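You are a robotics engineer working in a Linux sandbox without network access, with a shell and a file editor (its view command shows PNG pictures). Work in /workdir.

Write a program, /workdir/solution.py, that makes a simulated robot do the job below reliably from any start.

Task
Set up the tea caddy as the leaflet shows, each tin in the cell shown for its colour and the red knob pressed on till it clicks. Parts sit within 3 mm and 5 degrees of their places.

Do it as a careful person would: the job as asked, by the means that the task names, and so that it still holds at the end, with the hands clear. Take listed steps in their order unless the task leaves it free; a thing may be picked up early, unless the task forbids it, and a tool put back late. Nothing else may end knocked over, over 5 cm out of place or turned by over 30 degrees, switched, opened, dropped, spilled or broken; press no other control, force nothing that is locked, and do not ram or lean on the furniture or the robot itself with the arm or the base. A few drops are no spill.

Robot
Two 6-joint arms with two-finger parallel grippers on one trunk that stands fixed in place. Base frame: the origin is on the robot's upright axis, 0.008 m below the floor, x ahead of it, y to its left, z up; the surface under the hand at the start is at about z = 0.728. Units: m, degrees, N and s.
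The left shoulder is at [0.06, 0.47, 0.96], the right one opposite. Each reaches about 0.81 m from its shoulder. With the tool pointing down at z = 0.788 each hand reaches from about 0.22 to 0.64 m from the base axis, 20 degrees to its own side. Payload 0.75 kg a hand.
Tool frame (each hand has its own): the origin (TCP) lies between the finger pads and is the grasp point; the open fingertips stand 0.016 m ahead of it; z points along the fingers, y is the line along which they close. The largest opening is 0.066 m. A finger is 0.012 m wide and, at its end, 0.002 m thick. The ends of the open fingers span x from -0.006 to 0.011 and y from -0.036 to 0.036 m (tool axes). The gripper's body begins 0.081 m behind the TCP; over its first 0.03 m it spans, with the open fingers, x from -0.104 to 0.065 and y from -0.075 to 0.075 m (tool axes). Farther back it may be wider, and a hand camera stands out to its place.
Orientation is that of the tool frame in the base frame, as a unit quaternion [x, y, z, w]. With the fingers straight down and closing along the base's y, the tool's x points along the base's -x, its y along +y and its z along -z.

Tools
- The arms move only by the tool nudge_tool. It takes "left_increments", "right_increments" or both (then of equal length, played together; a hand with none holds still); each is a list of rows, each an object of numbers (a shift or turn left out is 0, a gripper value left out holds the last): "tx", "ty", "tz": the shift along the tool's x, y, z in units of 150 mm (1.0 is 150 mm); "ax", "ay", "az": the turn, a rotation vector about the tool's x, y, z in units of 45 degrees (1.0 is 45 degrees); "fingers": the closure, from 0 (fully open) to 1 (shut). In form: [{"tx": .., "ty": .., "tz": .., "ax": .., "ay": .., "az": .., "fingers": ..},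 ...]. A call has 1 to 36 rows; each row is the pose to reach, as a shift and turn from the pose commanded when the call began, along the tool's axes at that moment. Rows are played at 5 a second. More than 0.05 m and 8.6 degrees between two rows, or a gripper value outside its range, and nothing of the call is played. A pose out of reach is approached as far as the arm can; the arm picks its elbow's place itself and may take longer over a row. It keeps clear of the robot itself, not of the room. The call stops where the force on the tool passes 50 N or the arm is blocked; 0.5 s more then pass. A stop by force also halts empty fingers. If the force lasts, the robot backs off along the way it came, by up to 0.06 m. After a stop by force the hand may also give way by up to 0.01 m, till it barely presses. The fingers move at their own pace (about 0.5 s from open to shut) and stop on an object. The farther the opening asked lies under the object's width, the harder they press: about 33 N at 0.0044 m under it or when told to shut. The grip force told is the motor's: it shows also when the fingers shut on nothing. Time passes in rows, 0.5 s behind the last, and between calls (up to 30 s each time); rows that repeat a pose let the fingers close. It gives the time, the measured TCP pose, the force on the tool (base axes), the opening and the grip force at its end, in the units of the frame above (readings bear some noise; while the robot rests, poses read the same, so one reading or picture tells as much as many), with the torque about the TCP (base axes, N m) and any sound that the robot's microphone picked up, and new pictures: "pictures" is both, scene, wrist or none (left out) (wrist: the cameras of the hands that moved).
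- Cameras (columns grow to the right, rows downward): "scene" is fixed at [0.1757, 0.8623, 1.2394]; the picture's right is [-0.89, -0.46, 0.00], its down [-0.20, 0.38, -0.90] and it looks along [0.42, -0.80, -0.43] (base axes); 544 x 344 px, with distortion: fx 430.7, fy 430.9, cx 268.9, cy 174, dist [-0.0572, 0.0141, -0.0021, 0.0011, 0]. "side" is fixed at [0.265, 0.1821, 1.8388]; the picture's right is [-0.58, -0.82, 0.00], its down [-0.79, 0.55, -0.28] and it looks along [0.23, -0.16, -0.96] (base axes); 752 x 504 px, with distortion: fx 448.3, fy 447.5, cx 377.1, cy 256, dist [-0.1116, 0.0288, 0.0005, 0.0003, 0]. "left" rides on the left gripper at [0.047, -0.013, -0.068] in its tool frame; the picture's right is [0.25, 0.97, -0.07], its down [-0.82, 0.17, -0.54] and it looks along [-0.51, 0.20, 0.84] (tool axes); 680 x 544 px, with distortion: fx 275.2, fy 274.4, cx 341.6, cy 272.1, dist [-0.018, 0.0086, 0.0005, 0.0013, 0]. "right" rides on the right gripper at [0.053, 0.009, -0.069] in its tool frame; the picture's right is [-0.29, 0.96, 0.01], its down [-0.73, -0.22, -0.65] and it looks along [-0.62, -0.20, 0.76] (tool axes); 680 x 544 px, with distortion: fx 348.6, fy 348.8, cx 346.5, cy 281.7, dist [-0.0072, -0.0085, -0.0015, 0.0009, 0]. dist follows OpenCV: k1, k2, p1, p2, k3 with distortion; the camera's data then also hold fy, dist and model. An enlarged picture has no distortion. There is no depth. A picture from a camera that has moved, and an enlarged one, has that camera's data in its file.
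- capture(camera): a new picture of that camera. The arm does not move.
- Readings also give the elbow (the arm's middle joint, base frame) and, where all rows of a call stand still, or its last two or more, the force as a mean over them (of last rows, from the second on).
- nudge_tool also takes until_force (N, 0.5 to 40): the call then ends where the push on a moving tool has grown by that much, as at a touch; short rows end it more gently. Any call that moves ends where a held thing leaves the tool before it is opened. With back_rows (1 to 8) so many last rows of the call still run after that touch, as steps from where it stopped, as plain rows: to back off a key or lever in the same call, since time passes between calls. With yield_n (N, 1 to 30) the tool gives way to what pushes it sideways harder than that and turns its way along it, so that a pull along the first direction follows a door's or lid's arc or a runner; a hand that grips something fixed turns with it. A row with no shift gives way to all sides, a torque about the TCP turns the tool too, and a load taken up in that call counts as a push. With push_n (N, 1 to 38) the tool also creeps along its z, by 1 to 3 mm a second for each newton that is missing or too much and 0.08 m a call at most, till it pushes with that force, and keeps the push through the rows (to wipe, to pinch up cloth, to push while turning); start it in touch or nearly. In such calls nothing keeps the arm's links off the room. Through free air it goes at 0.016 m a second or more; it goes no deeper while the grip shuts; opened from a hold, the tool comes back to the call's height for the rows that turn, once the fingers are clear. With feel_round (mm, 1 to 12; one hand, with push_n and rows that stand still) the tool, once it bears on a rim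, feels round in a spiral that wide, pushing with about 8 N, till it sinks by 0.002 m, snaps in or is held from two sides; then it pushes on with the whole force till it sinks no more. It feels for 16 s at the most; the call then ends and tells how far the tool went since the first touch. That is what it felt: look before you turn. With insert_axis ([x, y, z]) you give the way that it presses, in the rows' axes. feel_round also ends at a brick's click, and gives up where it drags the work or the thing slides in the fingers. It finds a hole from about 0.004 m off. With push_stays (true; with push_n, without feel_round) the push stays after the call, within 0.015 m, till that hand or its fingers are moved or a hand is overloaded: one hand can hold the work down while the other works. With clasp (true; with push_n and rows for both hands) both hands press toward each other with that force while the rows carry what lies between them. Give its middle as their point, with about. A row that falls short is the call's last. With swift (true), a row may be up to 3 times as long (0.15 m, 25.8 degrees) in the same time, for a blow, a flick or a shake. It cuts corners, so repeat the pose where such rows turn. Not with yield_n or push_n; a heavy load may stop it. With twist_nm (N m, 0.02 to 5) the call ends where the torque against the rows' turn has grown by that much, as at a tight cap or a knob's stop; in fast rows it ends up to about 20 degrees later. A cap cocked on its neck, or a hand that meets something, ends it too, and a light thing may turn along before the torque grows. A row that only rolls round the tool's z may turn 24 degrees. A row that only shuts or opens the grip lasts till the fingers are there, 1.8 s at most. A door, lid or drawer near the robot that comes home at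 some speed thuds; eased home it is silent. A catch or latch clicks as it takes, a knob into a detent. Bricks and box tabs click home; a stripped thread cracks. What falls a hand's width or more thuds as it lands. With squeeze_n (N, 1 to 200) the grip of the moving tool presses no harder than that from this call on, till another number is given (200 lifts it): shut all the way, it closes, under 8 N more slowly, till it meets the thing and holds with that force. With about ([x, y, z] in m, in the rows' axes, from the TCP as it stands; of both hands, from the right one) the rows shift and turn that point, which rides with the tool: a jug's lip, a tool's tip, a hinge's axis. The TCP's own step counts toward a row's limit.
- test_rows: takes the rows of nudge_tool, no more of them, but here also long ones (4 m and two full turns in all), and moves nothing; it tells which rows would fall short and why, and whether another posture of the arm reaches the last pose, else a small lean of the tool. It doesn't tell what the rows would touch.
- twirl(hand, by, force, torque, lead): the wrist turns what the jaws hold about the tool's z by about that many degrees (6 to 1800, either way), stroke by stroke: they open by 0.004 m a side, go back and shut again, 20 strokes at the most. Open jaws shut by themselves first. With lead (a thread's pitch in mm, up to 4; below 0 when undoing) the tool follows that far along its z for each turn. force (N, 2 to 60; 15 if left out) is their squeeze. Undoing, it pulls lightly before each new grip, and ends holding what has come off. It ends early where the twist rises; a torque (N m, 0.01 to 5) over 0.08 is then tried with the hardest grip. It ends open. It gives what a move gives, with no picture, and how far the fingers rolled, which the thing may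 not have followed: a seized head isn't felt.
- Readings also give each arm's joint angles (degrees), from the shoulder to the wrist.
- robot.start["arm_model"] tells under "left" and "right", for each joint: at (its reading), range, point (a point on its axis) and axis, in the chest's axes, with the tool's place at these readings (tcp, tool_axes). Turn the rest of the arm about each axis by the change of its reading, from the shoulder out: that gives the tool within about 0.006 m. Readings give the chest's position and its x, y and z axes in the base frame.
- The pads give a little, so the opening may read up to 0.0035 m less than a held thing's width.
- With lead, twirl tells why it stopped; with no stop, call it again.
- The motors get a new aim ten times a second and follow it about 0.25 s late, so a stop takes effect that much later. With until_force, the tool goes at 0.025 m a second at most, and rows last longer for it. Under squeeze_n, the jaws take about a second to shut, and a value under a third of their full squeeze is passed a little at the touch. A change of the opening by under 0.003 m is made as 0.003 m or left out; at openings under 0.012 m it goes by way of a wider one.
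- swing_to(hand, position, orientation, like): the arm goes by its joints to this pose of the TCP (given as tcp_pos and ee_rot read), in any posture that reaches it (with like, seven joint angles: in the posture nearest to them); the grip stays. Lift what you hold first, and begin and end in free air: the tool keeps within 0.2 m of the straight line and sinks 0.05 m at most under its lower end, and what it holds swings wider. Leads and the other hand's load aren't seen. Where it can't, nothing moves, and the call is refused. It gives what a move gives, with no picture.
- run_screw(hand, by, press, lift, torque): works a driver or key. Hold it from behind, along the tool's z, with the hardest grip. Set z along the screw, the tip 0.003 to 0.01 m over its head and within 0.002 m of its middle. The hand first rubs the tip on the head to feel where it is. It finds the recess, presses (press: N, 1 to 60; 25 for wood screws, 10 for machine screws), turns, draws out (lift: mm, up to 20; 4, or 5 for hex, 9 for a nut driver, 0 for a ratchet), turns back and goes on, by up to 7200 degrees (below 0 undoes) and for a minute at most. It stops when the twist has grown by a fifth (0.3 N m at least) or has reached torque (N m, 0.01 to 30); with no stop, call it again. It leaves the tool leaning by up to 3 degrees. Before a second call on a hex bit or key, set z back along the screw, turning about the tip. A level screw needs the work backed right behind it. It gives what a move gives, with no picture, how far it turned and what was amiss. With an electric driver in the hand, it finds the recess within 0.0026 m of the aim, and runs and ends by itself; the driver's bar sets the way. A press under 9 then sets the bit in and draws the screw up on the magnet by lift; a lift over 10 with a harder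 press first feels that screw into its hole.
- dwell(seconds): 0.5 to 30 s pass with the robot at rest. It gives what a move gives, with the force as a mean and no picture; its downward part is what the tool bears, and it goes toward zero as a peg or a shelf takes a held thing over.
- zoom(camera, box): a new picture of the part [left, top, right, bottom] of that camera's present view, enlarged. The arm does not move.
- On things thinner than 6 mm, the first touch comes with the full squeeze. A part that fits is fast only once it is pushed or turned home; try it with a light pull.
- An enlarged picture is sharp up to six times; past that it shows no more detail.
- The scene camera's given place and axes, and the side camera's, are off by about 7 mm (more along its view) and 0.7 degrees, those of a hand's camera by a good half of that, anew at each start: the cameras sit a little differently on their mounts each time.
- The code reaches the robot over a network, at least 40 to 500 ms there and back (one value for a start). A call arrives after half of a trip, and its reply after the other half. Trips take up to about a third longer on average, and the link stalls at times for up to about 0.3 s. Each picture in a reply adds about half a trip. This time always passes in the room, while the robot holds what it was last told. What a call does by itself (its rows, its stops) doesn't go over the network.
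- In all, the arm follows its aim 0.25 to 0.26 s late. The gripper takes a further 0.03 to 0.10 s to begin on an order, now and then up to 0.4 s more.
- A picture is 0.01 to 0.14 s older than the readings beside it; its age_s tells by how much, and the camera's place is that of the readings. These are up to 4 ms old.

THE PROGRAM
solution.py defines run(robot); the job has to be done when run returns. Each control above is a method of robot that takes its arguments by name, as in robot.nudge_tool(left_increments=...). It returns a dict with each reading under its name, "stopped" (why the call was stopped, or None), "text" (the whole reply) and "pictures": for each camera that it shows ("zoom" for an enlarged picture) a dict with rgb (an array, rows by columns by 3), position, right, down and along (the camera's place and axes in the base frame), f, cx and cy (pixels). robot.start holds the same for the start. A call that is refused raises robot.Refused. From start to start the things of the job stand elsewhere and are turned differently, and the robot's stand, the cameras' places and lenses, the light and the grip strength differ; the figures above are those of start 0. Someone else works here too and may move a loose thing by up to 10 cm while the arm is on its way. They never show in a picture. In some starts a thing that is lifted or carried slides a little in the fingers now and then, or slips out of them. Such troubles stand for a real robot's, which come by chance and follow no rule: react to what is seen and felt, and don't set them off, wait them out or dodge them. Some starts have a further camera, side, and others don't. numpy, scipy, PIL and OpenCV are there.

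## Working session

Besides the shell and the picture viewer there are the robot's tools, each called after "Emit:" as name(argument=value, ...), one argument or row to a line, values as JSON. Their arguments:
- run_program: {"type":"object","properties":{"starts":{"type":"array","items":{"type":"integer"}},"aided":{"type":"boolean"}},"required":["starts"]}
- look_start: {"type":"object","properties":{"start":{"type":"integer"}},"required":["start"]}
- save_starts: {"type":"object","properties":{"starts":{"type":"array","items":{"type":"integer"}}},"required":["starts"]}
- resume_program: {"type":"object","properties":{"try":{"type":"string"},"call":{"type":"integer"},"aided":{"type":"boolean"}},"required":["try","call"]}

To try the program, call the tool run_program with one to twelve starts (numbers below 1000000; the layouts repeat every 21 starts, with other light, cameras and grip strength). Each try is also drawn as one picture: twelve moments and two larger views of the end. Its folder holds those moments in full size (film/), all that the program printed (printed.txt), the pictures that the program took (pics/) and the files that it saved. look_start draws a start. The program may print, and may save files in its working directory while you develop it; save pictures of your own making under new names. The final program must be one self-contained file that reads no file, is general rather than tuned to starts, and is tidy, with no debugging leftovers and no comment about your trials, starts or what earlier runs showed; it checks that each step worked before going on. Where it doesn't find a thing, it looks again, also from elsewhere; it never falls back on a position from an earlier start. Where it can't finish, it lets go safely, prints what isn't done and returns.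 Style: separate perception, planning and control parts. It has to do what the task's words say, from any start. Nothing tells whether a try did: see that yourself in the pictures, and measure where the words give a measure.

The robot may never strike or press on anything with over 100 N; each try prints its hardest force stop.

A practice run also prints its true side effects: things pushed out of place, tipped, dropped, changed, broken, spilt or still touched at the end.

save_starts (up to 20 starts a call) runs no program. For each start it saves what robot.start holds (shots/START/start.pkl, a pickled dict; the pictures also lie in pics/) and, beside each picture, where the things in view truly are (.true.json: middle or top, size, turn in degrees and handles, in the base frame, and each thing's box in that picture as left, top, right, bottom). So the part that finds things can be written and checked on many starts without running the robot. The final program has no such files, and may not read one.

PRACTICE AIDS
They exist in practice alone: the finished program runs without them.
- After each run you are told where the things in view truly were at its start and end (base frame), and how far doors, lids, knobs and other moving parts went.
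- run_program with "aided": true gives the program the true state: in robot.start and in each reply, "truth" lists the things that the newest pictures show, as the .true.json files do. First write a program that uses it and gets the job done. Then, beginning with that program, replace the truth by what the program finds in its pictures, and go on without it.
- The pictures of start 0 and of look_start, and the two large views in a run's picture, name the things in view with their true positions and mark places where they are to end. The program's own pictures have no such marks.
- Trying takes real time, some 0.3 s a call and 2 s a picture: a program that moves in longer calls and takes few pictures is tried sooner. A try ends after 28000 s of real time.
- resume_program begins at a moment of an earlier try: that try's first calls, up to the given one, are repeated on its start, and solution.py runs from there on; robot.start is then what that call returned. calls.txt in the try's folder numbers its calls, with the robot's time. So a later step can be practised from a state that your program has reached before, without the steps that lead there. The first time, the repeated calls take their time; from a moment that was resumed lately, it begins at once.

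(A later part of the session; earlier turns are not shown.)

```bash
cd /workdir && cat src/k_job.py
```

```text
# =============================================================================
# The job
# =============================================================================

ATTEMPTS = 10
FAULTS = (Trouble, ValueError, LookupError, cv2.error)   # a degenerate picture or fit counts as trouble too


class Job(Skills):
    def __init__(self, robot):
        super().__init__(robot)
        self.shots, self.surveyed, self.order, self.bench, self.rack_home = [], False, None, None, None

    # ---- getting to know the scene ----

    def survey(self):
        """Look over the table with both hands; each further survey adds pictures from other places."""
        world, again = self.world, len(self.shots) // (2 * len(SURVEY))
        aside = 0.05 * bool(again) * turn(Z * 2.1 * again) @ X
        for arm in self.arms:
            self.rig.reset_aim(arm)
        for arm in sorted(self.arms, key=lambda a: -a.tool.p[2]):
            self.retire(arm)
        for arm in self.arms:
            for eye, target, roll, width in SURVEY:
                self.look_from(arm, eye + aside / 2, target + 2 * aside[:2], roll, width * MM)
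                self.shots.append(self.eyes.shot(arm))
            self.retire(arm)
        shots = self.shots[-4 * len(SURVEY):]
        if world.caddy.lost and not self.surveyed:
            for arm in self.arms:
                calibrate_mount(arm.chain, [shot for shot in shots if shot.limb.chain is arm.chain])
            calibrate_arms([arm.chain for arm in self.arms], shots, world)
        for arm in self.arms:
            arm.place()
        views = [shot.view for shot in shots]
        self.order = self.order or read_leaflet(views, world)
        find_lost(Search(views, world), world, FAINTLY if again else FAIRLY)
        if world.missing or not self.order:
            raise Trouble(f"the {world.missing[0].name if world.missing else 'leaflet'} isn't found")
        self.shots, self.surveyed = [], True

    # ---- keeping the caddy within reach ----

    def clear_bench(self):
        """Stand aside the tins and the knob where they would be too close to the caddy, and lay the rod aside."""
        ghost, rod, parked = self.world.caddy.copy_at(self.bench), self.world.rod, []
        if rod.parent is None and ghost.distance(rod.outside(ROD.skin)).min() < 6 * MM:
            self.pick(plan_slide(self.planner, self.arms, rod, shift(45 * MM * Z) @ rod.T))
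            self.lay_down(self.holder_of(rod), [ghost])
        for _ in range(8):
            near = [b for b in self.world.small if b not in parked and ghost.distance(b.outside(b.shape.skin)).min() < 35 * MM]
            if not near:
                return
            arm = self.hand_for(near[0])
            if arm.held:
                self.lay_down(arm, [ghost])
            move = plan_access(self.planner, arm, near[0], [arm], [ghost])
            self.park(move)
            parked.append(move.part)
        raise Trouble("there is no room for the caddy")

    def users_of(self, part):
        """The hands that have to reach a parked part."""
        return list({self.hand_for(part), self.left}) if part is self.world.knob else [self.hand_for(part)]

    def bring_caddy(self):
        """Both hands have to reach all of the caddy from above; bring it near, and back if it gets moved."""
        def on_bench():
            return self.bench is not None and np.all(np.abs(difference(self.bench, caddy.T)) < spreads((20, 20, 6), (3, 3, 9)))

        caddy = self.world.caddy
        for _ in range(4):
            if not on_bench():
                self.bench = work_place(self.planner, caddy)
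            if on_bench():
                return
            self.clear_bench()
            free = [arm for arm in self.arms if not arm.held]
            plans = (plan_carry(self.planner, caddy, self.bench, room * MM) for room in (36, 25, 14) if len(free) == 2)
            plan = next(filter(None, plans), None)
            if plan:
                self.carry(caddy, *plan)
                continue
            far = len(free) == 2 and norm(caddy.p - self.bench[:3, 3]) > 0.13
            try:
                move = plan_drawing_near(self.planner, caddy) if far else plan_slide(self.planner, free, caddy, self.bench)
            except Trouble:
                return   # the work is tried where the caddy stands
            self.stand_back(self.rig.other(move.arm))
            self.slide(move)

    # ---- dividers, card and tins ----

    def align(self, arm, focus, optional=()):
        """Measure where the held part and the caddy are, with both cameras."""
        self.check_hold(arm)
        views = self.eyes.views(arm) + self.eyes.views(self.rig.other(arm), focus)
        self.track_held(arm, views, {self.world.caddy: PUSHED}, optional)

    def post_watcher(self, move, focus):
        """Put the other hand's camera on the focus points, out of the way of the move and across its own camera's view."""
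        hand = self.planner.ghost(move.arm, move.poses[-1] @ move.grip, move.target.width)
        if not self.watch(self.rig.other(move.arm), focus, crowd=move.arm.bodies + hand.bodies, ignore=[move.part],
                          along=hand.tool.T[:3, 1]):
            raise Trouble(f"no place from which to watch the {move.part.name}")

    def leave_seated(self, move, seat, spread):
        """Let go, back off and return how far the part sits from its seat, in the seat's axes."""
        arm, part, caddy = move.arm, move.part, self.world.caddy
        self.check_hold(arm)
        self.let_go(arm, move.target.width, caddy)
        part.local = seat
        self.move_by(arm, 45 * MM * Z)
        views = self.eyes.views(arm) + self.eyes.views(self.rig.other(arm), part.outside(part.shape.vertices))
        self.eyes.track(views, {caddy: PUSHED, part: spread}, least=0.3)
        return difference(seat, part.local)

    def insert(self, arm, seat, depth, foot, focus):
        """Guide the held plate's foot into grooves whose mouths lie `depth` above its seat."""
        plate, caddy, rig = arm.held, self.world.caddy, self.rig

        def goal(rise):
            return caddy.T @ shift(rise * Z) @ seat @ inverse(plate.local)

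        self.align(arm, focus)
        for slack in np.linspace(3, 5, 4) * MM:
            rig.settle(arm, goal(depth + 7 * MM), 2.5 * MM, apply(plate.local, foot))
            self.align(arm, focus)
            rig.settle(arm, goal(depth + 2.5 * MM), 1.1 * MM, apply(plate.local, foot))
            if rig.feed(arm, goal(-0.5 * MM), -Z, plate.local[:3, 3]) < slack:
                rig.relax(arm)
                self.align(arm, focus, [plate])
                if rig.feed(arm, goal(slack - MM), -Z, plate.local[:3, 3]) < slack:
                    return
        raise Trouble(f"the {plate.name} doesn't go in")

    def plan_plate(self, plate, target):
        """A move for a divider or the card; if need be, the rack is drawn near or the plate changes hands."""
        if self.holder_of(plate) and self.planner.variety > 1:
            self.pass_on(plate, target)
        arm, rack = self.hand_for(plate), self.world.rack
        move = plan_move(self.planner, arm, plate, target, 10)
        drawing = not move and plate.parent is rack and plate.upright and plan_rack_near(self.planner, arm, plate, target)
        if drawing:
            self.rack_home = rack.T if self.rack_home is None else self.rack_home
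            self.slide(drawing)
        for _ in range(4):
            move = move or plan_move(self.planner, self.hand_for(plate), plate, target)
            if move:
                return move
            self.pass_on(plate, target)
        raise Trouble(f"no grip for the {plate.name}")

    def pass_on(self, plate, target):
        """The other hand takes a fallen or badly held plate: so that it can slot it in, or else by its bottom edge."""
        if not self.holder_of(plate):
            self.pick(plan_lift(self.planner, self.arms, plate))
        giver = self.holder_of(plate)
        exchange = partial(plan_exchange, self.planner, giver, self.rig.other(giver))
        move = exchange(grips_on(plate), target) or exchange(bottom_grips(plate))
        if move is None:
            raise Trouble(f"the hands can't pass the {plate.name}")
        self.travel(giver, move.poses[0] @ inverse(plate.local))
        self.check_hold(giver)
        self.track_held(giver, self.eyes.views(giver), {})
        self.take_over(move.arm, move.grip, move.source)

    def slot_in(self, plate, seat):
        """Lower a divider or the card into its grooves."""
        caddy = self.world.caddy
        foot = np.outer((-1, 0, 1), X) * plate.shape.vertices[:, 0].max() * plate.scale

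        def seated():
            return plate.parent is caddy and plate.upright and any(
                np.abs(apply(plate.local, foot) - apply(T, foot)).max() < 2.8 * MM for T in spun(seat, 2))

        if seated():
            return
        depth = RIM * MM * caddy.scale - seat[2, 3]
        hover = ((POST_TOP if plate.shape is LONG else RIM) * caddy.scale + 12) * MM
        move = self.plan_plate(plate, Station(twins(plate, caddy.T @ seat), hover * Z, thickness_of(plate) + 8 * MM))
        seat = inverse(caddy.T) @ move.poses[-1]
        focus = apply(move.poses[-1], np.vstack([foot + (depth + rise * MM) * Z for rise in (3, 25)]))
        self.fetch(move)
        self.post_watcher(move, focus)
        self.insert(move.arm, seat, depth, foot, focus)
        if apply(twist(self.leave_seated(move, seat, SEATED)), foot)[:, 2].max() > 2.5 * MM:
            raise Trouble(f"the {plate.name} isn't down")

    def return_rack(self):
        rack = self.world.rack
        if self.rack_home is not None and norm(rack.p - self.rack_home[:3, 3]) > 25 * MM:
            self.slide(plan_slide(self.planner, [self.left], rack, self.rack_home))

    def plan_small(self, arm, part, target):
        """A move for a tin or the knob; things are first stood elsewhere if that gives a better grip."""
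        for bound in (20,) * 4 if part.parent else (4, 8, 12, 20, 20):
            move = plan_move(self.planner, arm, part, target, bound)
            if move:
                return move
            giver = self.hand_for(part)
            self.park(giver is not arm and plan_handover(self.planner, giver, arm, part, target)
                      or plan_access(self.planner, giver, part, self.users_of(part)))
        raise Trouble(f"no grip for the {part.name}")

    def off_middle(self, tin, cell):
        return norm(tin.local[:3, 3] - cell[:3, 3]) if tin.parent is self.world.caddy and tin.upright else np.inf

    def stand_in(self, tin, cell):
        """Stand a tin in its cell, and take it up again while it stands too far from the middle."""
        for within in (1.3, 1.5, 1.7, 1.9, 2.2):
            if self.off_middle(tin, cell) > within * MM:
                self.lower_tin(tin, cell)
        if self.off_middle(tin, cell) > 2.6 * MM:
            raise Trouble(f"the {tin.name} stands off the middle of its cell")

    def lower_tin(self, tin, cell):
        arm, caddy, rig = self.hand_for(tin), self.world.caddy, self.rig
        inside = self.off_middle(tin, cell) < 15 * MM
        target = Station(spun(caddy.T @ cell), (TIN_HEIGHT * tin.scale + 20) * MM * Z, thickness_of(tin) + 8 * MM)
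        move = self.plan_small(arm, tin, target)
        seat = inverse(caddy.T) @ move.poses[-1]
        focus = apply(move.poses[-1], corners((-18, -18, 55), (18, 18, TIN_HEIGHT)) * MM * tin.scale)

        def goal(rise):
            return shift(rise * Z) @ caddy.T @ seat @ inverse(tin.local)

        (self.pick if inside else self.fetch)(move)
        self.post_watcher(move, focus)
        if not inside:
            self.align(arm, focus)
            for rise in (target.way_out[2] - 5 * MM, RIM * MM):
                rig.settle(arm, goal(rise), 2.5 * MM, tin.local[:3, 3])
        rig.settle(arm, goal(7 * MM), 2.5 * MM, tin.local[:3, 3])
        self.align(arm, focus, [tin])
        for within in np.geomspace(0.8, 2, 9) * MM:
            rig.follow({arm: arm.line(goal(2 * MM))})
            if norm(difference(shift(2 * MM * Z) @ caddy.T @ seat, tin.T)[:3] * (1, 1, 0.5)) < within:
                break
        self.leave_seated(move, seat, IN_CELL)

    def check_tins(self, limits):
        """Measure all the tins, since later work may have shifted one; each round has its limit (mm)."""
        caddy, tins = self.world.caddy, [self.world.tins[colour] for colour in self.order]
        cells = dict(zip(tins, self.world.seats(TIN)))
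        for tin in sorted(tins, key=lambda tin: not self.holder_of(tin)):
            if self.off_middle(tin, cells[tin]) > 15 * MM:
                self.stand_in(tin, cells[tin])
        for limit in limits:
            lids = np.array([tin.at(0, 0, TIN_HEIGHT + 2) for tin in tins])
            for arm in self.arms:
                self.watch(arm, lids, 0.26, 50, self.rig.other(arm).bodies)
            self.eyes.track(self.eyes.views(self.left, lids) + self.eyes.views(self.right, lids),
                            {caddy: PUSHED, **dict.fromkeys(tins, 0.5 * IN_CELL)}, tins)
            shifted = [tin for tin in tins if self.off_middle(tin, cells[tin]) > limit * MM]
            for tin in shifted:
                self.stand_in(tin, cells[tin])
            if not shifted:
                return

    # ---- the handle ----

    def lead_through(self, move, face):
        """Lead the rod through the post whose near face lies at this x of the caddy.

        The caddy slides away when the rod catches, so each stretch is checked by eye.
        """
        arm, rod, caddy, rig = move.arm, move.part, self.world.caddy, self.rig
        seat, tip = inverse(caddy.T) @ move.poses[-1], ROD_LENGTH * MM * rod.scale * Z
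        depth, shoulder = face * MM * caddy.scale - apply(seat, tip)[0], (ROD_STUB + 3) * MM * rod.scale
        focus = caddy.outside(corners((face + 3, -10, HOLE - 10), (face + 40, 10, HOLE + 10)) * MM)

        def to_go():
            return (inverse(caddy.T) @ rod.T - seat)[0, 3]

        def goal(back):
            aside = min(catches // 2, 1.5) * MM * turn(X * 2.4 * catches) @ Z * (back > depth - shoulder - 10 * MM)
            return caddy.T @ shift(back * X + aside) @ seat @ inverse(rod.local)

        self.post_watcher(move, focus)
        self.align(arm, focus)
        for catches in range(8):
            if to_go() > depth - shoulder / 2:
                rig.settle(arm, goal(depth + 7 * MM), 2.5 * MM, apply(rod.local, tip))
                self.align(arm, focus)
            rig.settle(arm, goal(min(to_go() + 5 * MM, depth + 2.5 * MM)), 1.1 * MM, apply(rod.local, tip))
            aimed = to_go()
            while to_go() < aimed + 3.5 * MM:
                if to_go() < 3 * MM:
                    return
                aimed = depth - shoulder - 5 * MM if to_go() > depth - shoulder else to_go() - 60 * MM
                aimed = aimed if aimed > 6 * MM else -0.5 * MM
                rig.feed(arm, goal(aimed), -caddy.T[:3, 0], apply(rod.local, tip))
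                rig.relax(arm)
                self.align(arm, focus, [rod])
        raise Trouble("the rod doesn't go in")

    def plan_rod(self):
        """The two hands' moves with the rod; a fallen one is first drawn clear, and a badly held one laid down."""
        rod = self.world.rod
        for _ in range(4):
            moves = plan_threading(self.planner, self.world.caddy, rod)
            if moves:
                return moves
            if self.right.held:
                self.lay_down(self.right)
            elif self.world.rod_to_go is None:
                self.slide(plan_drawing_clear(self.planner, rod))
        raise Trouble("no grip for the rod")

    def thread_rod(self):
        """The right hand leads the rod through its post; the left takes it over and leads it through the other."""
        world, caddy, rod, left, right = self.world, self.world.caddy, self.world.rod, self.left, self.right
        if rod.parent is caddy and world.rod_to_go is not None and world.rod_to_go < 5:
            return
        if not left.held:
            first, second = self.plan_rod()
            if first:
                (self.fetch if world.rod_to_go is None else self.pick)(first)
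                right.exit = unit(first.target.way_out), (first.poses[-1] @ first.grip)[:3, 3] + first.target.way_out
                self.lead_through(first, LENGTH + POST)
            rod.local = rod.local @ pose(turn(Z * yaw_of(inverse(rod.T) @ second.poses[-1])))
            above = Station([rod.T], -45 * MM * (rod.T @ second.grip)[:3, 2], second.target.width)
            if right.held:
                self.take_over(left, second.grip, above)
            else:
                self.reach_for(left, rod, second.grip, above, LYING_ROUND)
                self.take(left, rod, second.grip)
                left.exit = None
        move = plan_rod_home(self.planner, caddy, rod)
        seat = inverse(caddy.T) @ move.poses[-1]
        self.lead_through(move, -LENGTH)
        self.leave_seated(move, seat, THREADED)

    def touch(self, arm, part, z, facing):
        """Bring the fingertips close to the end face of the rod or the knob."""
        move, rod = plan_touch(self.planner, arm, part, z, facing), self.world.rod
        grip = inverse(part.T) @ move.poses[0] @ move.grip
        self.hover(arm, part.T @ grip, move.source.way_out, OPENING)
        self.eyes.track(self.eyes.views(arm), {self.world.caddy: PUSHED, rod: THREADED}, [rod])
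        self.rig.grip({arm: move.source.width})
        self.rig.settle(arm, shift(0.1 * move.source.way_out) @ part.T @ grip, 1.5 * MM)
        return grip

    def slip_on(self, on_stub):
        """Feel lightly for the stub with the knob's bore; on_stub gives the tool's pose at a distance from home."""
        left, knob, rod, axis = self.left, self.world.knob, self.world.rod, self.world.rod.T[:3, 2]
        for misses in range(7):
            self.check_hold(left)
            self.track_held(left, self.eyes.views(left), {self.world.caddy: PUSHED, rod: THREADED}, [rod, knob], 0.3)
            aside = shift(min(misses // 2, 2) * MM * turn(axis * 2.4 * misses) @ Z)
            self.rig.settle(left, aside @ on_stub(15 * MM), 0.9 * MM, knob.local[:3, 3])
            if self.rig.feed(left, aside @ on_stub(4 * MM), -axis, knob.local[:3, 3], force=2.0, stride=4 * MM) < 3 * MM:
                return
            self.move_by(left, 14 * MM * axis)
        raise Trouble("the knob doesn't go onto the rod")

    def squeeze_handle(self, goals):
        """Press knob and rod together ever harder, until the knob clicks."""
        rig, axis = self.rig, self.world.rod.T[:3, 2]
        joints = {arm: arm.line(goal)[-1] for arm, goal in goals.items()}
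        try:
            for force in (0, 2, *range(4, 29, 3)):
                rig.ease({arm: arm.pressing_aim(-force * arm.chain.side * axis, q=q) for arm, q in joints.items()})
                if rig.clicks or rig.reply["left_force"] @ axis > 33:
                    break
        finally:
            rig.relax(*self.arms)

    def fit_knob(self):
        """The left hand presses the knob on while the right one backs the rod's head."""
        rig, left, right = self.rig, self.left, self.right
        caddy, knob, rod = self.world.caddy, self.world.knob, self.world.rod
        seat = shift((ROD_LENGTH - ROD_STUB) * MM * rod.scale * Z)

        def home():
            """The rod's pose when its head lies against the post."""
            return rod.T @ shift(difference(rod.local, rod_seat(caddy))[2] * Z)

        def on_stub(back):
            return home() @ shift(back * Z) @ seat @ inverse(knob.local)

        if knob.parent is not rod:
            target = Station(spun(home() @ seat), 50 * MM * rod.T[:3, 2], thickness_of(knob) + 16 * MM, crowd=pressing_room())
            move = self.plan_small(left, knob, target)
            seat = inverse(home()) @ move.poses[-1]
            focus = apply(move.poses[-1], corners((-14, -14, 2), (14, 14, 50)) * MM)
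            self.fetch(move)
            self.post_watcher(move, focus)
            self.align(left, focus)
            rig.settle(left, on_stub(32 * MM), 2 * MM, knob.local[:3, 3])
            self.align(left, focus)
            backing = self.touch(right, rod, 0, -1)
            rig.feed(right, home() @ shift(-MM * Z) @ backing, rod.T[:3, 2], force=1.5)
            rig.clicks = 0
            self.slip_on(on_stub)
            self.squeeze_handle({left: on_stub(3 * MM), right: home() @ backing})
            self.let_go(left, target.width, rod)
            knob.local = seat
        elif not rig.clicks:
            backing, pressing = self.touch(right, rod, 0, -1), self.touch(left, knob, KNOB_HEIGHT, 1)
            self.squeeze_handle({left: home() @ knob.local @ pressing, right: home() @ backing})
        for arm in self.arms:
            self.withdraw(arm)
        if not rig.clicks:
            self.eyes.track(self.eyes.views(left), {caddy: PUSHED, knob: THREADED})
            raise Trouble("the knob hasn't clicked")

    def clear_hands(self):
        for arm in self.arms:
            self.retire(arm)

    # ---- the order of the work, and what to do about trouble ----

    def steps(self):
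        """The steps in the leaflet's order: a description, the action and the part that it needs."""
        world = self.world
        shorts = sorted(world.shorts, key=lambda plate: norm(plate.p - self.left.chain.shoulder))
        plates = zip([*shorts, world.long, world.card], [*world.seats(SHORT), *world.seats(LONG), *world.seats(CARD)])
        tins = zip([world.tins[colour] for colour in self.order], world.seats(TIN))
        return [*((f"slot in the {plate.name}", partial(self.slot_in, plate, seat), plate) for plate, seat in plates),
                ("put the rack back", self.return_rack, None),
                *((f"stand the {tin.name} in its cell", partial(self.stand_in, tin, seat), tin) for tin, seat in tins),
                ("centre the tins", partial(self.check_tins, (1.8, 2.1, 2.4)), None),
                ("thread the rod", self.thread_rod, world.rod), ("press on the knob", self.fit_knob, world.knob),
                ("check the tins", partial(self.check_tins, (2.9,)), None), ("take the hands away", self.clear_hands, None)]

    def prepare(self, part):
        """Before work on a part, the hands hold nothing else, nor by a grip that keeps failing, and the caddy is near."""
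        for arm in self.arms:
            failing = self.planner.variety and part.shape in (TIN, KNOB)
            if arm.held and (arm.held is not part or failing or (part is self.world.knob and arm is self.right)):
                if arm.held.shape in (TIN, KNOB):
                    self.park(plan_access(self.planner, arm, arm.held, self.users_of(arm.held)))
                else:
                    self.lay_down(arm)
        if self.world.knob.parent is not self.world.rod and (part is self.world.knob or self.world.rod_to_go is None):
            self.bring_caddy()

    def recover(self, trouble, part):
        """Back out of the work and find out how things stand now."""
        if isinstance(trouble, Stopped):
            self.part_hands()
        for arm in sorted(self.arms, key=lambda arm: bool(arm.held)):
            if arm.held:
                with contextlib.suppress(Unseen):
                    self.check_hold(arm)
            self.withdraw(arm)
        if not self.surveyed:
            return
        if self.world.missing and self.planner.variety and not any(arm.held for arm in self.arms):
            return self.survey()
        for arm in self.arms if self.planner.variety else ():
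            self.stand_back(arm)
        body = next(iter(self.world.missing), trouble.body if isinstance(trouble, Unseen) else part)
        if body and not self.holder_of(body):
            self.review(body, isinstance(trouble, Unseen))

    def attempt(self, action, part=None):
        troubles = []
        while len(troubles) < ATTEMPTS:
            repeats = sum(str(trouble) == str(troubles[-1]) for trouble in troubles[:-1])
            self.planner.variety = min(repeats, 3)
            try:
                if troubles:
                    self.recover(troubles[-1], part)
                if part:
                    self.prepare(part)
                return action()
            except FAULTS as trouble:
                troubles.append(trouble)
                print(f"Trouble: {trouble}.")
        raise troubles[-1]

    def lay_down(self, arm, avoid=()):
        """Lower what the hand holds onto a free part of the table, and let go; a rod in a post is left there."""
        width = min(arm.width + 20 * MM, OPENING)
        self.withdraw(arm)
        goal = None if self.threading(arm) else plan_laying(self.planner, arm, avoid)
        if goal is not None:
            self.hover(arm, goal, 45 * MM * Z)
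            self.rig.feed(arm, goal, -Z, force=2.0)
        self.let_go(arm, width)

    def give_up(self):
        for arm in self.arms:
            with contextlib.suppress(*FAULTS):
                if arm.held:
                    self.lay_down(arm)
                self.retire(arm)

    def work(self):
        steps = [("find the parts and set up the caddy", self.survey, None)]
        try:
            self.attempt(self.survey)
            steps = self.steps()
            while steps:
                self.attempt(*steps[0][1:])
                steps.pop(0)
            print("The caddy is set up, and the knob has clicked.")
        except FAULTS as trouble:
            self.give_up()
            print(f"Stopped because {trouble}. Not done: {', '.join(name for name, _, _ in steps)}.")


def run(robot):
    Job(robot).work()
```

```bash
cd /workdir && echo '{}' > dev/plan.json && cat src/j_skills.py src/g_tracking.py
```

```text
# =============================================================================
# Skills: looking, taking and leaving, each checked as it goes
# =============================================================================

# How far things may be off from where they are thought to be.
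STANDING = spreads((3, 3, 1), (0.3, 0.3, 1))
STANDING_ROUND = spreads((3, 3, 1), (0.3, 0.3, 0))
LYING_ROUND = spreads(3, (1, 1, 0))
FLAT = spreads((3, 0.5, 3), (0.4, 1.5, 0.3))
TUMBLED = spreads(2.5, 1.5)
SLOTTED = spreads((2.5, 1.5, 1.5), (1.5, 0.5, 1))
IN_HAND = spreads((2, 0.4, 2), (1.2, 2.5, 1))
SEATED = spreads((0.8, 0.6, 2.5), (0.5, 1.5, 0.4))
IN_CELL = spreads((2, 2, 0.5), (0.2, 0.2, 0))
THREADED = spreads((0.4, 0.4, 3), (0.08, 0.08, 0))
PUSHED = spreads((2, 2, 0.2), (0.02, 0.02, 0.8))


def resting_spread(part):
    if isinstance(part.shape, Turned):
        return STANDING_ROUND if part.upright else LYING_ROUND
    if abs(part.T[2, 2]) < 0.9:
        return FLAT if abs(part.T[2, 1]) > 0.998 and part.parent is None else TUMBLED
    return STANDING if part.parent is None else SLOTTED


class Skills:
    def __init__(self, robot):
        self.rig, self.world = Rig(robot), World()
        self.left, self.right = self.arms = self.rig.arms
        self.eyes = Eyes(robot, self.world, self.arms)
        self.planner = Planner(self.world, self.arms)

    # ---- moving about ----

    def move_by(self, arm, way):
        self.rig.follow({arm: arm.line(shift(way) @ arm.tool.T, 8 * MM)})

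    def withdraw(self, arm):
        """Leave the work by the way that the hand came in."""
        if arm.exit:
            (direction, point), arm.exit = arm.exit, None
            distance = (point - arm.tool.p) @ direction
            while distance > 3 * MM and arm.chain.strain(shift(distance * direction) @ arm.tool.T) > 1.2:
                distance -= 5 * MM
            if distance > 3 * MM:
                self.move_by(arm, distance * direction)

    def back_off(self, arm, distance):
        arm.exit = -arm.tool.T[:3, 2], apply(arm.tool.T, -distance * Z)
        self.withdraw(arm)

    def part_hands(self):
        """The robot refuses to move arms that are too close to each other, except apart."""
        for arm in (arm for arm in self.arms if not arm.held):
            for way in self.planner.ways_apart(arm)[:3]:
                with contextlib.suppress(Stopped):
                    self.move_by(arm, way)
                    return

    def travel(self, arm, goal, width=None, make_way=True):
        self.withdraw(arm)
        path, other = self.planner.route(arm, goal, width), self.rig.other(arm)
        crowded = self.planner.other_arm(arm).gap(self.planner.ghost(arm, goal, width).outer, 35 * MM) < 30 * MM
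        if (path is None or crowded) and make_way and not other.held:
            self.retire(other, make_way=False)
            path = self.planner.route(arm, goal, width)
        if path is None:
            raise Trouble(f"no free way for the {arm.name} hand")
        arm.trim = pose()
        self.rig.follow({arm: path}, None if width is None else {arm: width})

    def hover(self, arm, T, way_out, width=None):
        """Travel to where the straight way in to the tool pose T begins."""
        self.travel(arm, shift(way_out) @ T, width)
        arm.exit = unit(way_out), T[:3, 3] + way_out

    def look_from(self, arm, eye, target, roll=0, width=OPENING, make_way=True):
        """Aim the camera at a spot on the table; places are those for the left arm, mirrored for the right."""
        mirror = np.array([1, arm.chain.side, 1])
        T = self.planner.gaze(arm.chain, mirror * eye, mirror * (*target, self.world.table), roll * arm.chain.side)
        self.travel(arm, T, width, make_way)

    def retire(self, arm, make_way=True):
        self.look_from(arm, (0.30, 0.36, 1.13), (0.42, 0.25), 0, None, make_way)

    def stand_back(self, arm):
        """Take the hand out of the way if that can be done; one that holds the rod in a post has to stay."""
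        if not self.threading(arm):
            with contextlib.suppress(Trouble):
                self.retire(arm)

    # ---- keeping track of things ----

    def watch(self, arm, points, distance=0.24, elevation=35, crowd=(), ignore=(), along=None, away_from=()):
        """Put the arm's camera where it sees the points, and not near any of the places away_from."""
        poses = (T for T in self.planner.viewpoints(arm, points, distance, elevation, crowd, ignore, along)
                 if all(norm((T @ arm.chain.mount)[:3, 3] - eye) > 0.13 for eye in away_from))
        for T in itertools.islice(poses, 12):
            if self.planner.route(arm, T, OPENING) is not None:
                self.travel(arm, T, OPENING)
                return True
        return False

    def review(self, suspect, unseen):
        """Look at all that is near a thing's last place from several sides, and search for what has gone."""
        world, views = self.world, []
        spot = np.array([*suspect.middle[:2], world.table])
        points = spot + corners((-0.05, -0.05, 0.09), (0.05, 0.05, 0.12))
        free = sorted((arm for arm in self.arms if not arm.held), key=lambda arm: norm(arm.chain.shoulder - spot))
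        for reach, least, arm in zip((0.17, 0.3, 0.5), (FAIRLY, FAIRLY, FAINTLY), itertools.cycle(free)):
            self.stand_back(self.rig.other(arm))
            for _ in range(3):
                if self.watch(arm, points, 0.3, 58, self.rig.other(arm).bodies, away_from=[view.camera.p for view in views]):
                    views.append(self.eyes.shot(arm).view)
            near = [b for b in world.known if b.parent is None and b is not world.rest and b.distance(spot[None])[0] < reach]
            for body in self.eyes.gone(views, near, update=True):
                world.lose(body)
            if (suspect.parent or unseen and suspect in world.small) and not world.missing:
                world.lose(suspect)
            if views and world.missing:
                find_lost(Search(views, world, spot, (reach, reach)), world, least)
            if views and not world.missing:
                return
        if world.missing:
            raise Unseen(world.missing[0])

    def threading(self, arm):
        return arm.held is self.world.rod and self.world.rod_to_go is not None

    def holder_of(self, part):
        return next((arm for arm in self.arms if part and arm.held is part), None)

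    def hand_for(self, part):
        return self.holder_of(part) or min(self.arms, key=lambda arm: norm(part.middle - arm.chain.shoulder))

    def in_hand(self, arm):
        return spread_about(arm.held, arm.tool.T @ shift(PINCH), IN_HAND)

    def track_held(self, arm, views, others, optional=(), looseness=1.0):
        """Update the held part's pose in the hand, and the poses of the other bodies."""
        def track(optional):
            return self.eyes.track(views, {**others, part: looseness * self.in_hand(arm)}, optional)

        part, before = arm.held, arm.held.local
        try:
            track(set(optional) - {part})
            doubtful = part not in optional and (part.shape is ROD or self.planner.variety)
        except Unseen as trouble:
            if trouble.body is not part:
                raise
            doubtful = True
        if doubtful:
            self.eyes.find_in_hand(arm, views, self.in_hand(arm))
            track(optional)
        swivel = norm(difference(before, part.local)[3:])
        if swivel > 10 * DEG:
            raise Trouble(f"the {part.name} has swivelled in the fingers")
        if part.shape in (TIN, KNOB) and swivel < 4.5 * DEG:   # pictures tell their tilt only roughly
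            top = part.shape.vertices[:, 2].max() * part.scale * Z
            part.local = shift(apply(part.local, top) - apply(before, top)) @ before

    def check_hold(self, arm):
        """The fingers' opening tells whether the part is between them."""
        part = arm.held
        if not arm.grips(thickness_of(part, inverse(part.local))):
            arm.held = None
            self.world.lose(part)
            raise Unseen(part)

    # ---- taking and leaving parts ----

    def size_up(self, arm, part, spread):
        """Look at a part from close by, and at its neighbours; return how far it is from where it was."""
        small, before = self.world.small, part.middle
        doubtful = part in small and (part.shape is KNOB or not part.upright)
        views = self.eyes.views(arm, part.outside(part.shape.vertices) if doubtful else None)
        if doubtful and self.eyes.lies_otherwise(views, part):
            raise Trouble(f"the {part.name} lies another way round")
        self.eyes.track(views, {part: spread})
        for body in self.eyes.gone(views[:1], [b for b in small if b is not part and norm(b.p - part.p) < 0.2]):
            raise Unseen(body)
        return norm(part.middle - before)

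    def reach_for(self, arm, part, grip, station, spread):
        """Bring the open fingers round the part, once it has been seen at rest."""
        def goal(share):
            return shift(share * station.way_out) @ grasp_pose(part, grip)

        self.hover(arm, goal(0), station.way_out, station.width)
        for _ in range(5):
            moved = self.size_up(arm, part, spread)
            self.rig.settle(arm, goal(1), 3 * MM)
            if moved < 6 * MM:
                break
        for share in (35 * MM / norm(station.way_out), 0) if norm(station.way_out) > 60 * MM else (0,):
            self.rig.settle(arm, goal(share), 2 * MM)
            self.eyes.track(self.eyes.views(arm), {part: 0.4 * spread}, least=0.2)
        self.rig.settle(arm, goal(0), 1.2 * MM)

    def take(self, arm, part, grip):
        self.rig.grip({arm: 0})
        if not arm.grips(thickness_of(part, grip)):
            self.let_go(arm, min(arm.width + 8 * MM, OPENING))
            raise Unseen(part)
        off = difference(pose(), inverse(arm.tool.T) @ part.T @ grip) * (1, 0, 1, 0, 1, 0)
        part.put(arm.tool.T @ twist(off) @ inverse(grip), arm.tool)
        arm.held, arm.taken = part, part.local

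    def let_go(self, arm, width, onto=None):
        if arm.held:
            arm.held.put(arm.held.T, onto)
        arm.held = None
        self.rig.grip({arm: width})
        self.rig.reset_aim(arm, arm.aim)

    def take_over(self, taker, grip, station):
        """Take the part out of the other hand, which then backs off."""
        giver = self.rig.other(taker)
        self.reach_for(taker, giver.held, grip, station, self.in_hand(giver))
        self.take(taker, giver.held, grip)
        giver.held = taker.exit = None
        self.let_go(giver, min(giver.width + 20 * MM, OPENING))
        self.back_off(giver, 45 * MM)

    def pick(self, move):
        arm, part = move.arm, move.part
        if arm.held is not part:
            part.put(move.poses[0], part.parent)
            self.reach_for(arm, part, move.grip, move.source, resting_spread(part))
            self.take(arm, part, move.grip)

    def fetch(self, move):
        """Take the part, unless it is in the hand, and hold it where its way in begins."""
        arm = move.arm
        self.pick(move)
        self.withdraw(arm)
        self.check_hold(arm)
        self.hover(arm, move.poses[-1] @ inverse(move.part.local), move.target.way_out)
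        self.check_hold(arm)

    def park(self, move):
        """Put a tin or the knob on a free spot."""
        arm, part = move.arm, move.part
        self.fetch(move)
        self.track_held(arm, self.eyes.views(arm), {}, [part])
        goal = move.poses[-1] @ inverse(part.local)
        self.rig.settle(arm, shift(14 * MM * Z) @ goal, 3 * MM)
        self.rig.feed(arm, shift(-2 * MM * Z) @ goal, -Z, force=2.0)
        self.rig.relax(arm)
        self.let_go(arm, move.target.width)
        part.put(shift((part.p - move.poses[-1][:3, 3]) * (1, 1, 0)) @ move.poses[-1])
        self.withdraw(arm)
        self.eyes.track(self.eyes.views(arm), {part: resting_spread(part)})

    def slide(self, move):
        """Draw the rack, the caddy or the rod over the table."""
        arm, body, goal = move.arm, move.part, move.poses[-1]
        start, middle = body.T, body.middle
        self.pick(move)
        try:
            self.rig.play({arm: arm.aims_for(arm.line(goal @ inverse(body.local), 3 * MM))})
        finally:
            self.rig.relax(arm)
            self.let_go(arm, move.target.width)
            body.put(pose(turn(Z * yaw_of(body.T @ inverse(start))), (*body.middle[:2], middle[2])) @ shift(-middle) @ start)
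        self.withdraw(arm)
        self.eyes.track(self.eyes.views(arm), {body: 2 * resting_spread(body)})

    def carry(self, caddy, way, grips):
        """Both hands take the caddy by its posts."""
        rig, table = self.rig, self.world.table
        for arm, (grip, station, _) in grips.items():
            self.reach_for(arm, caddy, grip, station, STANDING)
        rig.grip({arm: 0 for arm in self.arms})
        holds = {arm: inverse(caddy.T) @ arm.tool.T for arm in self.arms}

        def held():
            return [arm for arm, (_, _, thickness) in grips.items() if arm.grips(thickness)]

        try:
            for leg in (way[:1], way[:1], way[1:6], way[6:]):
                if len(held()) < 2:
                    raise Unseen(caddy)
                poses = [T for A, B in zip([caddy.T, *leg], leg) for T in steps_between(A, B, 14 * MM)]
                rig.follow({arm: [arm.chain.readings_for(T @ hold @ inverse(arm.trim)) for T in poses]
                            for arm, hold in holds.items()})
                caddy.put(leg[-1])
        finally:
            with contextlib.suppress(Trouble):
                rig.set_down({arm: table + holds[arm][2, 3] for arm in held()})
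            spot = np.mean([(arm.tool.T @ inverse(hold))[:2, 3] for arm, hold in holds.items()], axis=0)
            caddy.put(pose(turn(Z * yaw_of(caddy.T)), (*spot, table)))
            for arm, (_, station, _) in grips.items():
                arm.forget_leads()
                rig.relax(arm)
                self.let_go(arm, station.width)
            for arm in self.arms:
                self.back_off(arm, 55 * MM)
        self.eyes.track(self.eyes.views(self.left) + self.eyes.views(self.right), {caddy: STANDING})


class Unseen(Trouble):
    """A thing isn't where it was thought to be."""

    def __init__(self, body):
        super().__init__(f"the {body.name} isn't where it was expected")
        self.body = body


class Eyes:
    """Takes pictures with the hand cameras and keeps the world's poses up to date."""

    def __init__(self, robot, world, arms):
        self.robot, self.world, self.arms = robot, world, arms

    def _other(self, arm):
        return self.arms[arm is self.arms[0]]

    def shot(self, arm):
        return Shot(self.robot.capture(camera=arm.name)["pictures"][arm.name], arm, self._other(arm))

    def views(self, arm, focus=None):
        """The arm's present view, and an enlargement around the focus points if that shows more."""
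        masks = arm.fingers + self._other(arm).bodies
        views = [View(self.robot.capture(camera=arm.name)["pictures"][arm.name], arm.camera, masks)]
        if focus is not None:
            pixels, size = views[0].project(focus), views[0].size
            half = size / 2 * max(np.max((np.ptp(pixels, axis=0) + 50) / size), 0.25)
            if half[0] < 0.33 * size[0] and views[0].holds(pixels).any():
                middle = np.clip((pixels.min(0) + pixels.max(0)) / 2, half, size - half)
                box = [int(v) for v in np.r_[middle - half, middle + half]]
                views.append(View(self.robot.zoom(camera=arm.name, box=box)["pictures"]["zoom"], arm.camera, masks))
        return views

    def fit(self, views, loose, rounds=(1.0, 0.5, 0.2, 0.06)):
        """Fit the loose bodies with the dividers that stand in them, and trim the poses of the hands that look."""
        bodies = [*loose, *(b for b in self.world.known if b.shape in (SHORT, LONG) and b.parent in loose and b not in loose)]
        looking = [arm for arm in self.arms if any(view.camera is arm.camera for view in views)]
        hands = {arm.tool: spreads(1.0, 0.3) for arm in looking}
        return Fit(list(itertools.product(views, bodies)), [*self.world.known, self.world.trunk], {**loose, **hands}, rounds)

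    def track(self, views, loose, optional=(), least=0.4):
        """Update the loose bodies from the views; all but the optional ones have to show."""
        expected, best, most = {body: body.local for body in loose}, None, -1
        for wider in (1, 3):
            fit = self.fit(views, {body: wider * spread for body, spread in loose.items()})
            fit.undo()
            shares = {body: fit.confidence(body) for body in loose if body not in optional}
            share = min(shares.values(), default=1)
            if share > most + 0.1 * (most >= least) or share >= least and fit.evidence() > 1.15 * best.evidence():
                best, most, weakest = fit, share, min(shares, key=shares.get, default=None)
            if most > 0.7:
                break
        if most < least:
            raise Unseen(weakest)
        best.redo()
        for arm in self.arms:
            arm.adopt_trim()
        for body, local in expected.items():
            if body.parent and np.abs(apply(local, body.shape.vertices) - apply(body.local, body.shape.vertices)).max() > 2 * MM:
                self.prefer(views, body, local, 0.25 * loose[body])

    def evidence_for(self, views, part, local, spread, rounds=(1, 0.4)):
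        """How well the part fits the views from this pose on, and the pose that it ends in."""
        before, part.local = part.local, local
        fit = Fit([(view, part) for view in views], [*self.world.known, self.world.trunk], {part: spread(part)}, rounds)
        found, part.local = part.local, before
        return fit.evidence(), found

    def prefer(self, views, part, local, spread):
        """A wide search may end on a neighbouring edge; take this other pose if it fits the views better."""
        options = [self.evidence_for(views, part, start, lambda _: spread) for start in (part.local, local)]
        part.local = max(options, key=lambda option: option[0])[1]

    def lies_otherwise(self, views, part):
        """Try all the ways in which a tin or the knob can rest where it is; tell whether another one fits better."""
        def weigh(T, spread):
            evidence, T = self.evidence_for(views, part, T, lambda b: spread_about(b, shift(b.middle), spread), (1, 0.5, 0.15))
            return evidence * plausibility(self.world, part, T), T

        spot = shift((*part.middle[:2], self.world.table))
        ([standing], spread), (lying, lying_spread) = stances_of(part)
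        options = [weigh(spot @ T, spread) for T in (standing, part.flipped(standing))]
        most, best = max(options + [weigh(spot @ T, lying_spread) for T in lying], key=lambda option: option[0])
        otherwise = best[:3, 2] @ part.T[:3, 2] < 0.95 and most > max(1.1 * weigh(part.T, spread)[0], FAIRLY)
        part.put(best if otherwise else part.T)
        return otherwise

    def gone(self, views, bodies, update=False):
        """Those of the bodies that these views should show, but don't."""
        missing = []
        for body in bodies:
            middle = shift(body.middle)
            turns = (0.1, 0.1, 0) if body.shape in (TIN, KNOB) else (0.1, 0.1, 2)
            fit = Fit(list(itertools.product(views, self.world.group(body))), [*self.world.known, self.world.trunk],
                      {body: spread_about(body, middle, spreads((4, 4, 0.7), turns))})
            if sum(edges.proof.sum() for edges in fit.edges) > 14 and fit.support()[1] < 0.33:
                missing.append(body)
            if not update or body in missing:
                fit.undo()
        return missing

    def find_in_hand(self, arm, views, spread):
        """Search for a part that has slid or swivelled since it was taken; only a clearly better pose is adopted."""
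        def trial(local, wider):
            part.local = local
            fit = self.fit(views, {part: wider * spread})
            found = part.local
            fit.undo()
            return fit, found

        part, before = arm.held, arm.held.local
        slips = [shift(PINCH - drop * MM * arm.tool.T[2, :3]) @ pose(turn(Y * angle * DEG)) @ shift(-PINCH) @ arm.taken
                 for angle in (*range(-60, 61, 12), -8, -4, 4, 8) for drop in (0, 8, 16)]
        options = [(1.2 * trial(before, 1)[0].evidence(), before)]
        for fit, found in (trial(local, 2) for local in (before, *slips)):
            options.append((fit.evidence() * (fit.confidence(part) > 0.45), found))
        part.local = max(options, key=lambda option: option[0])[1]
```

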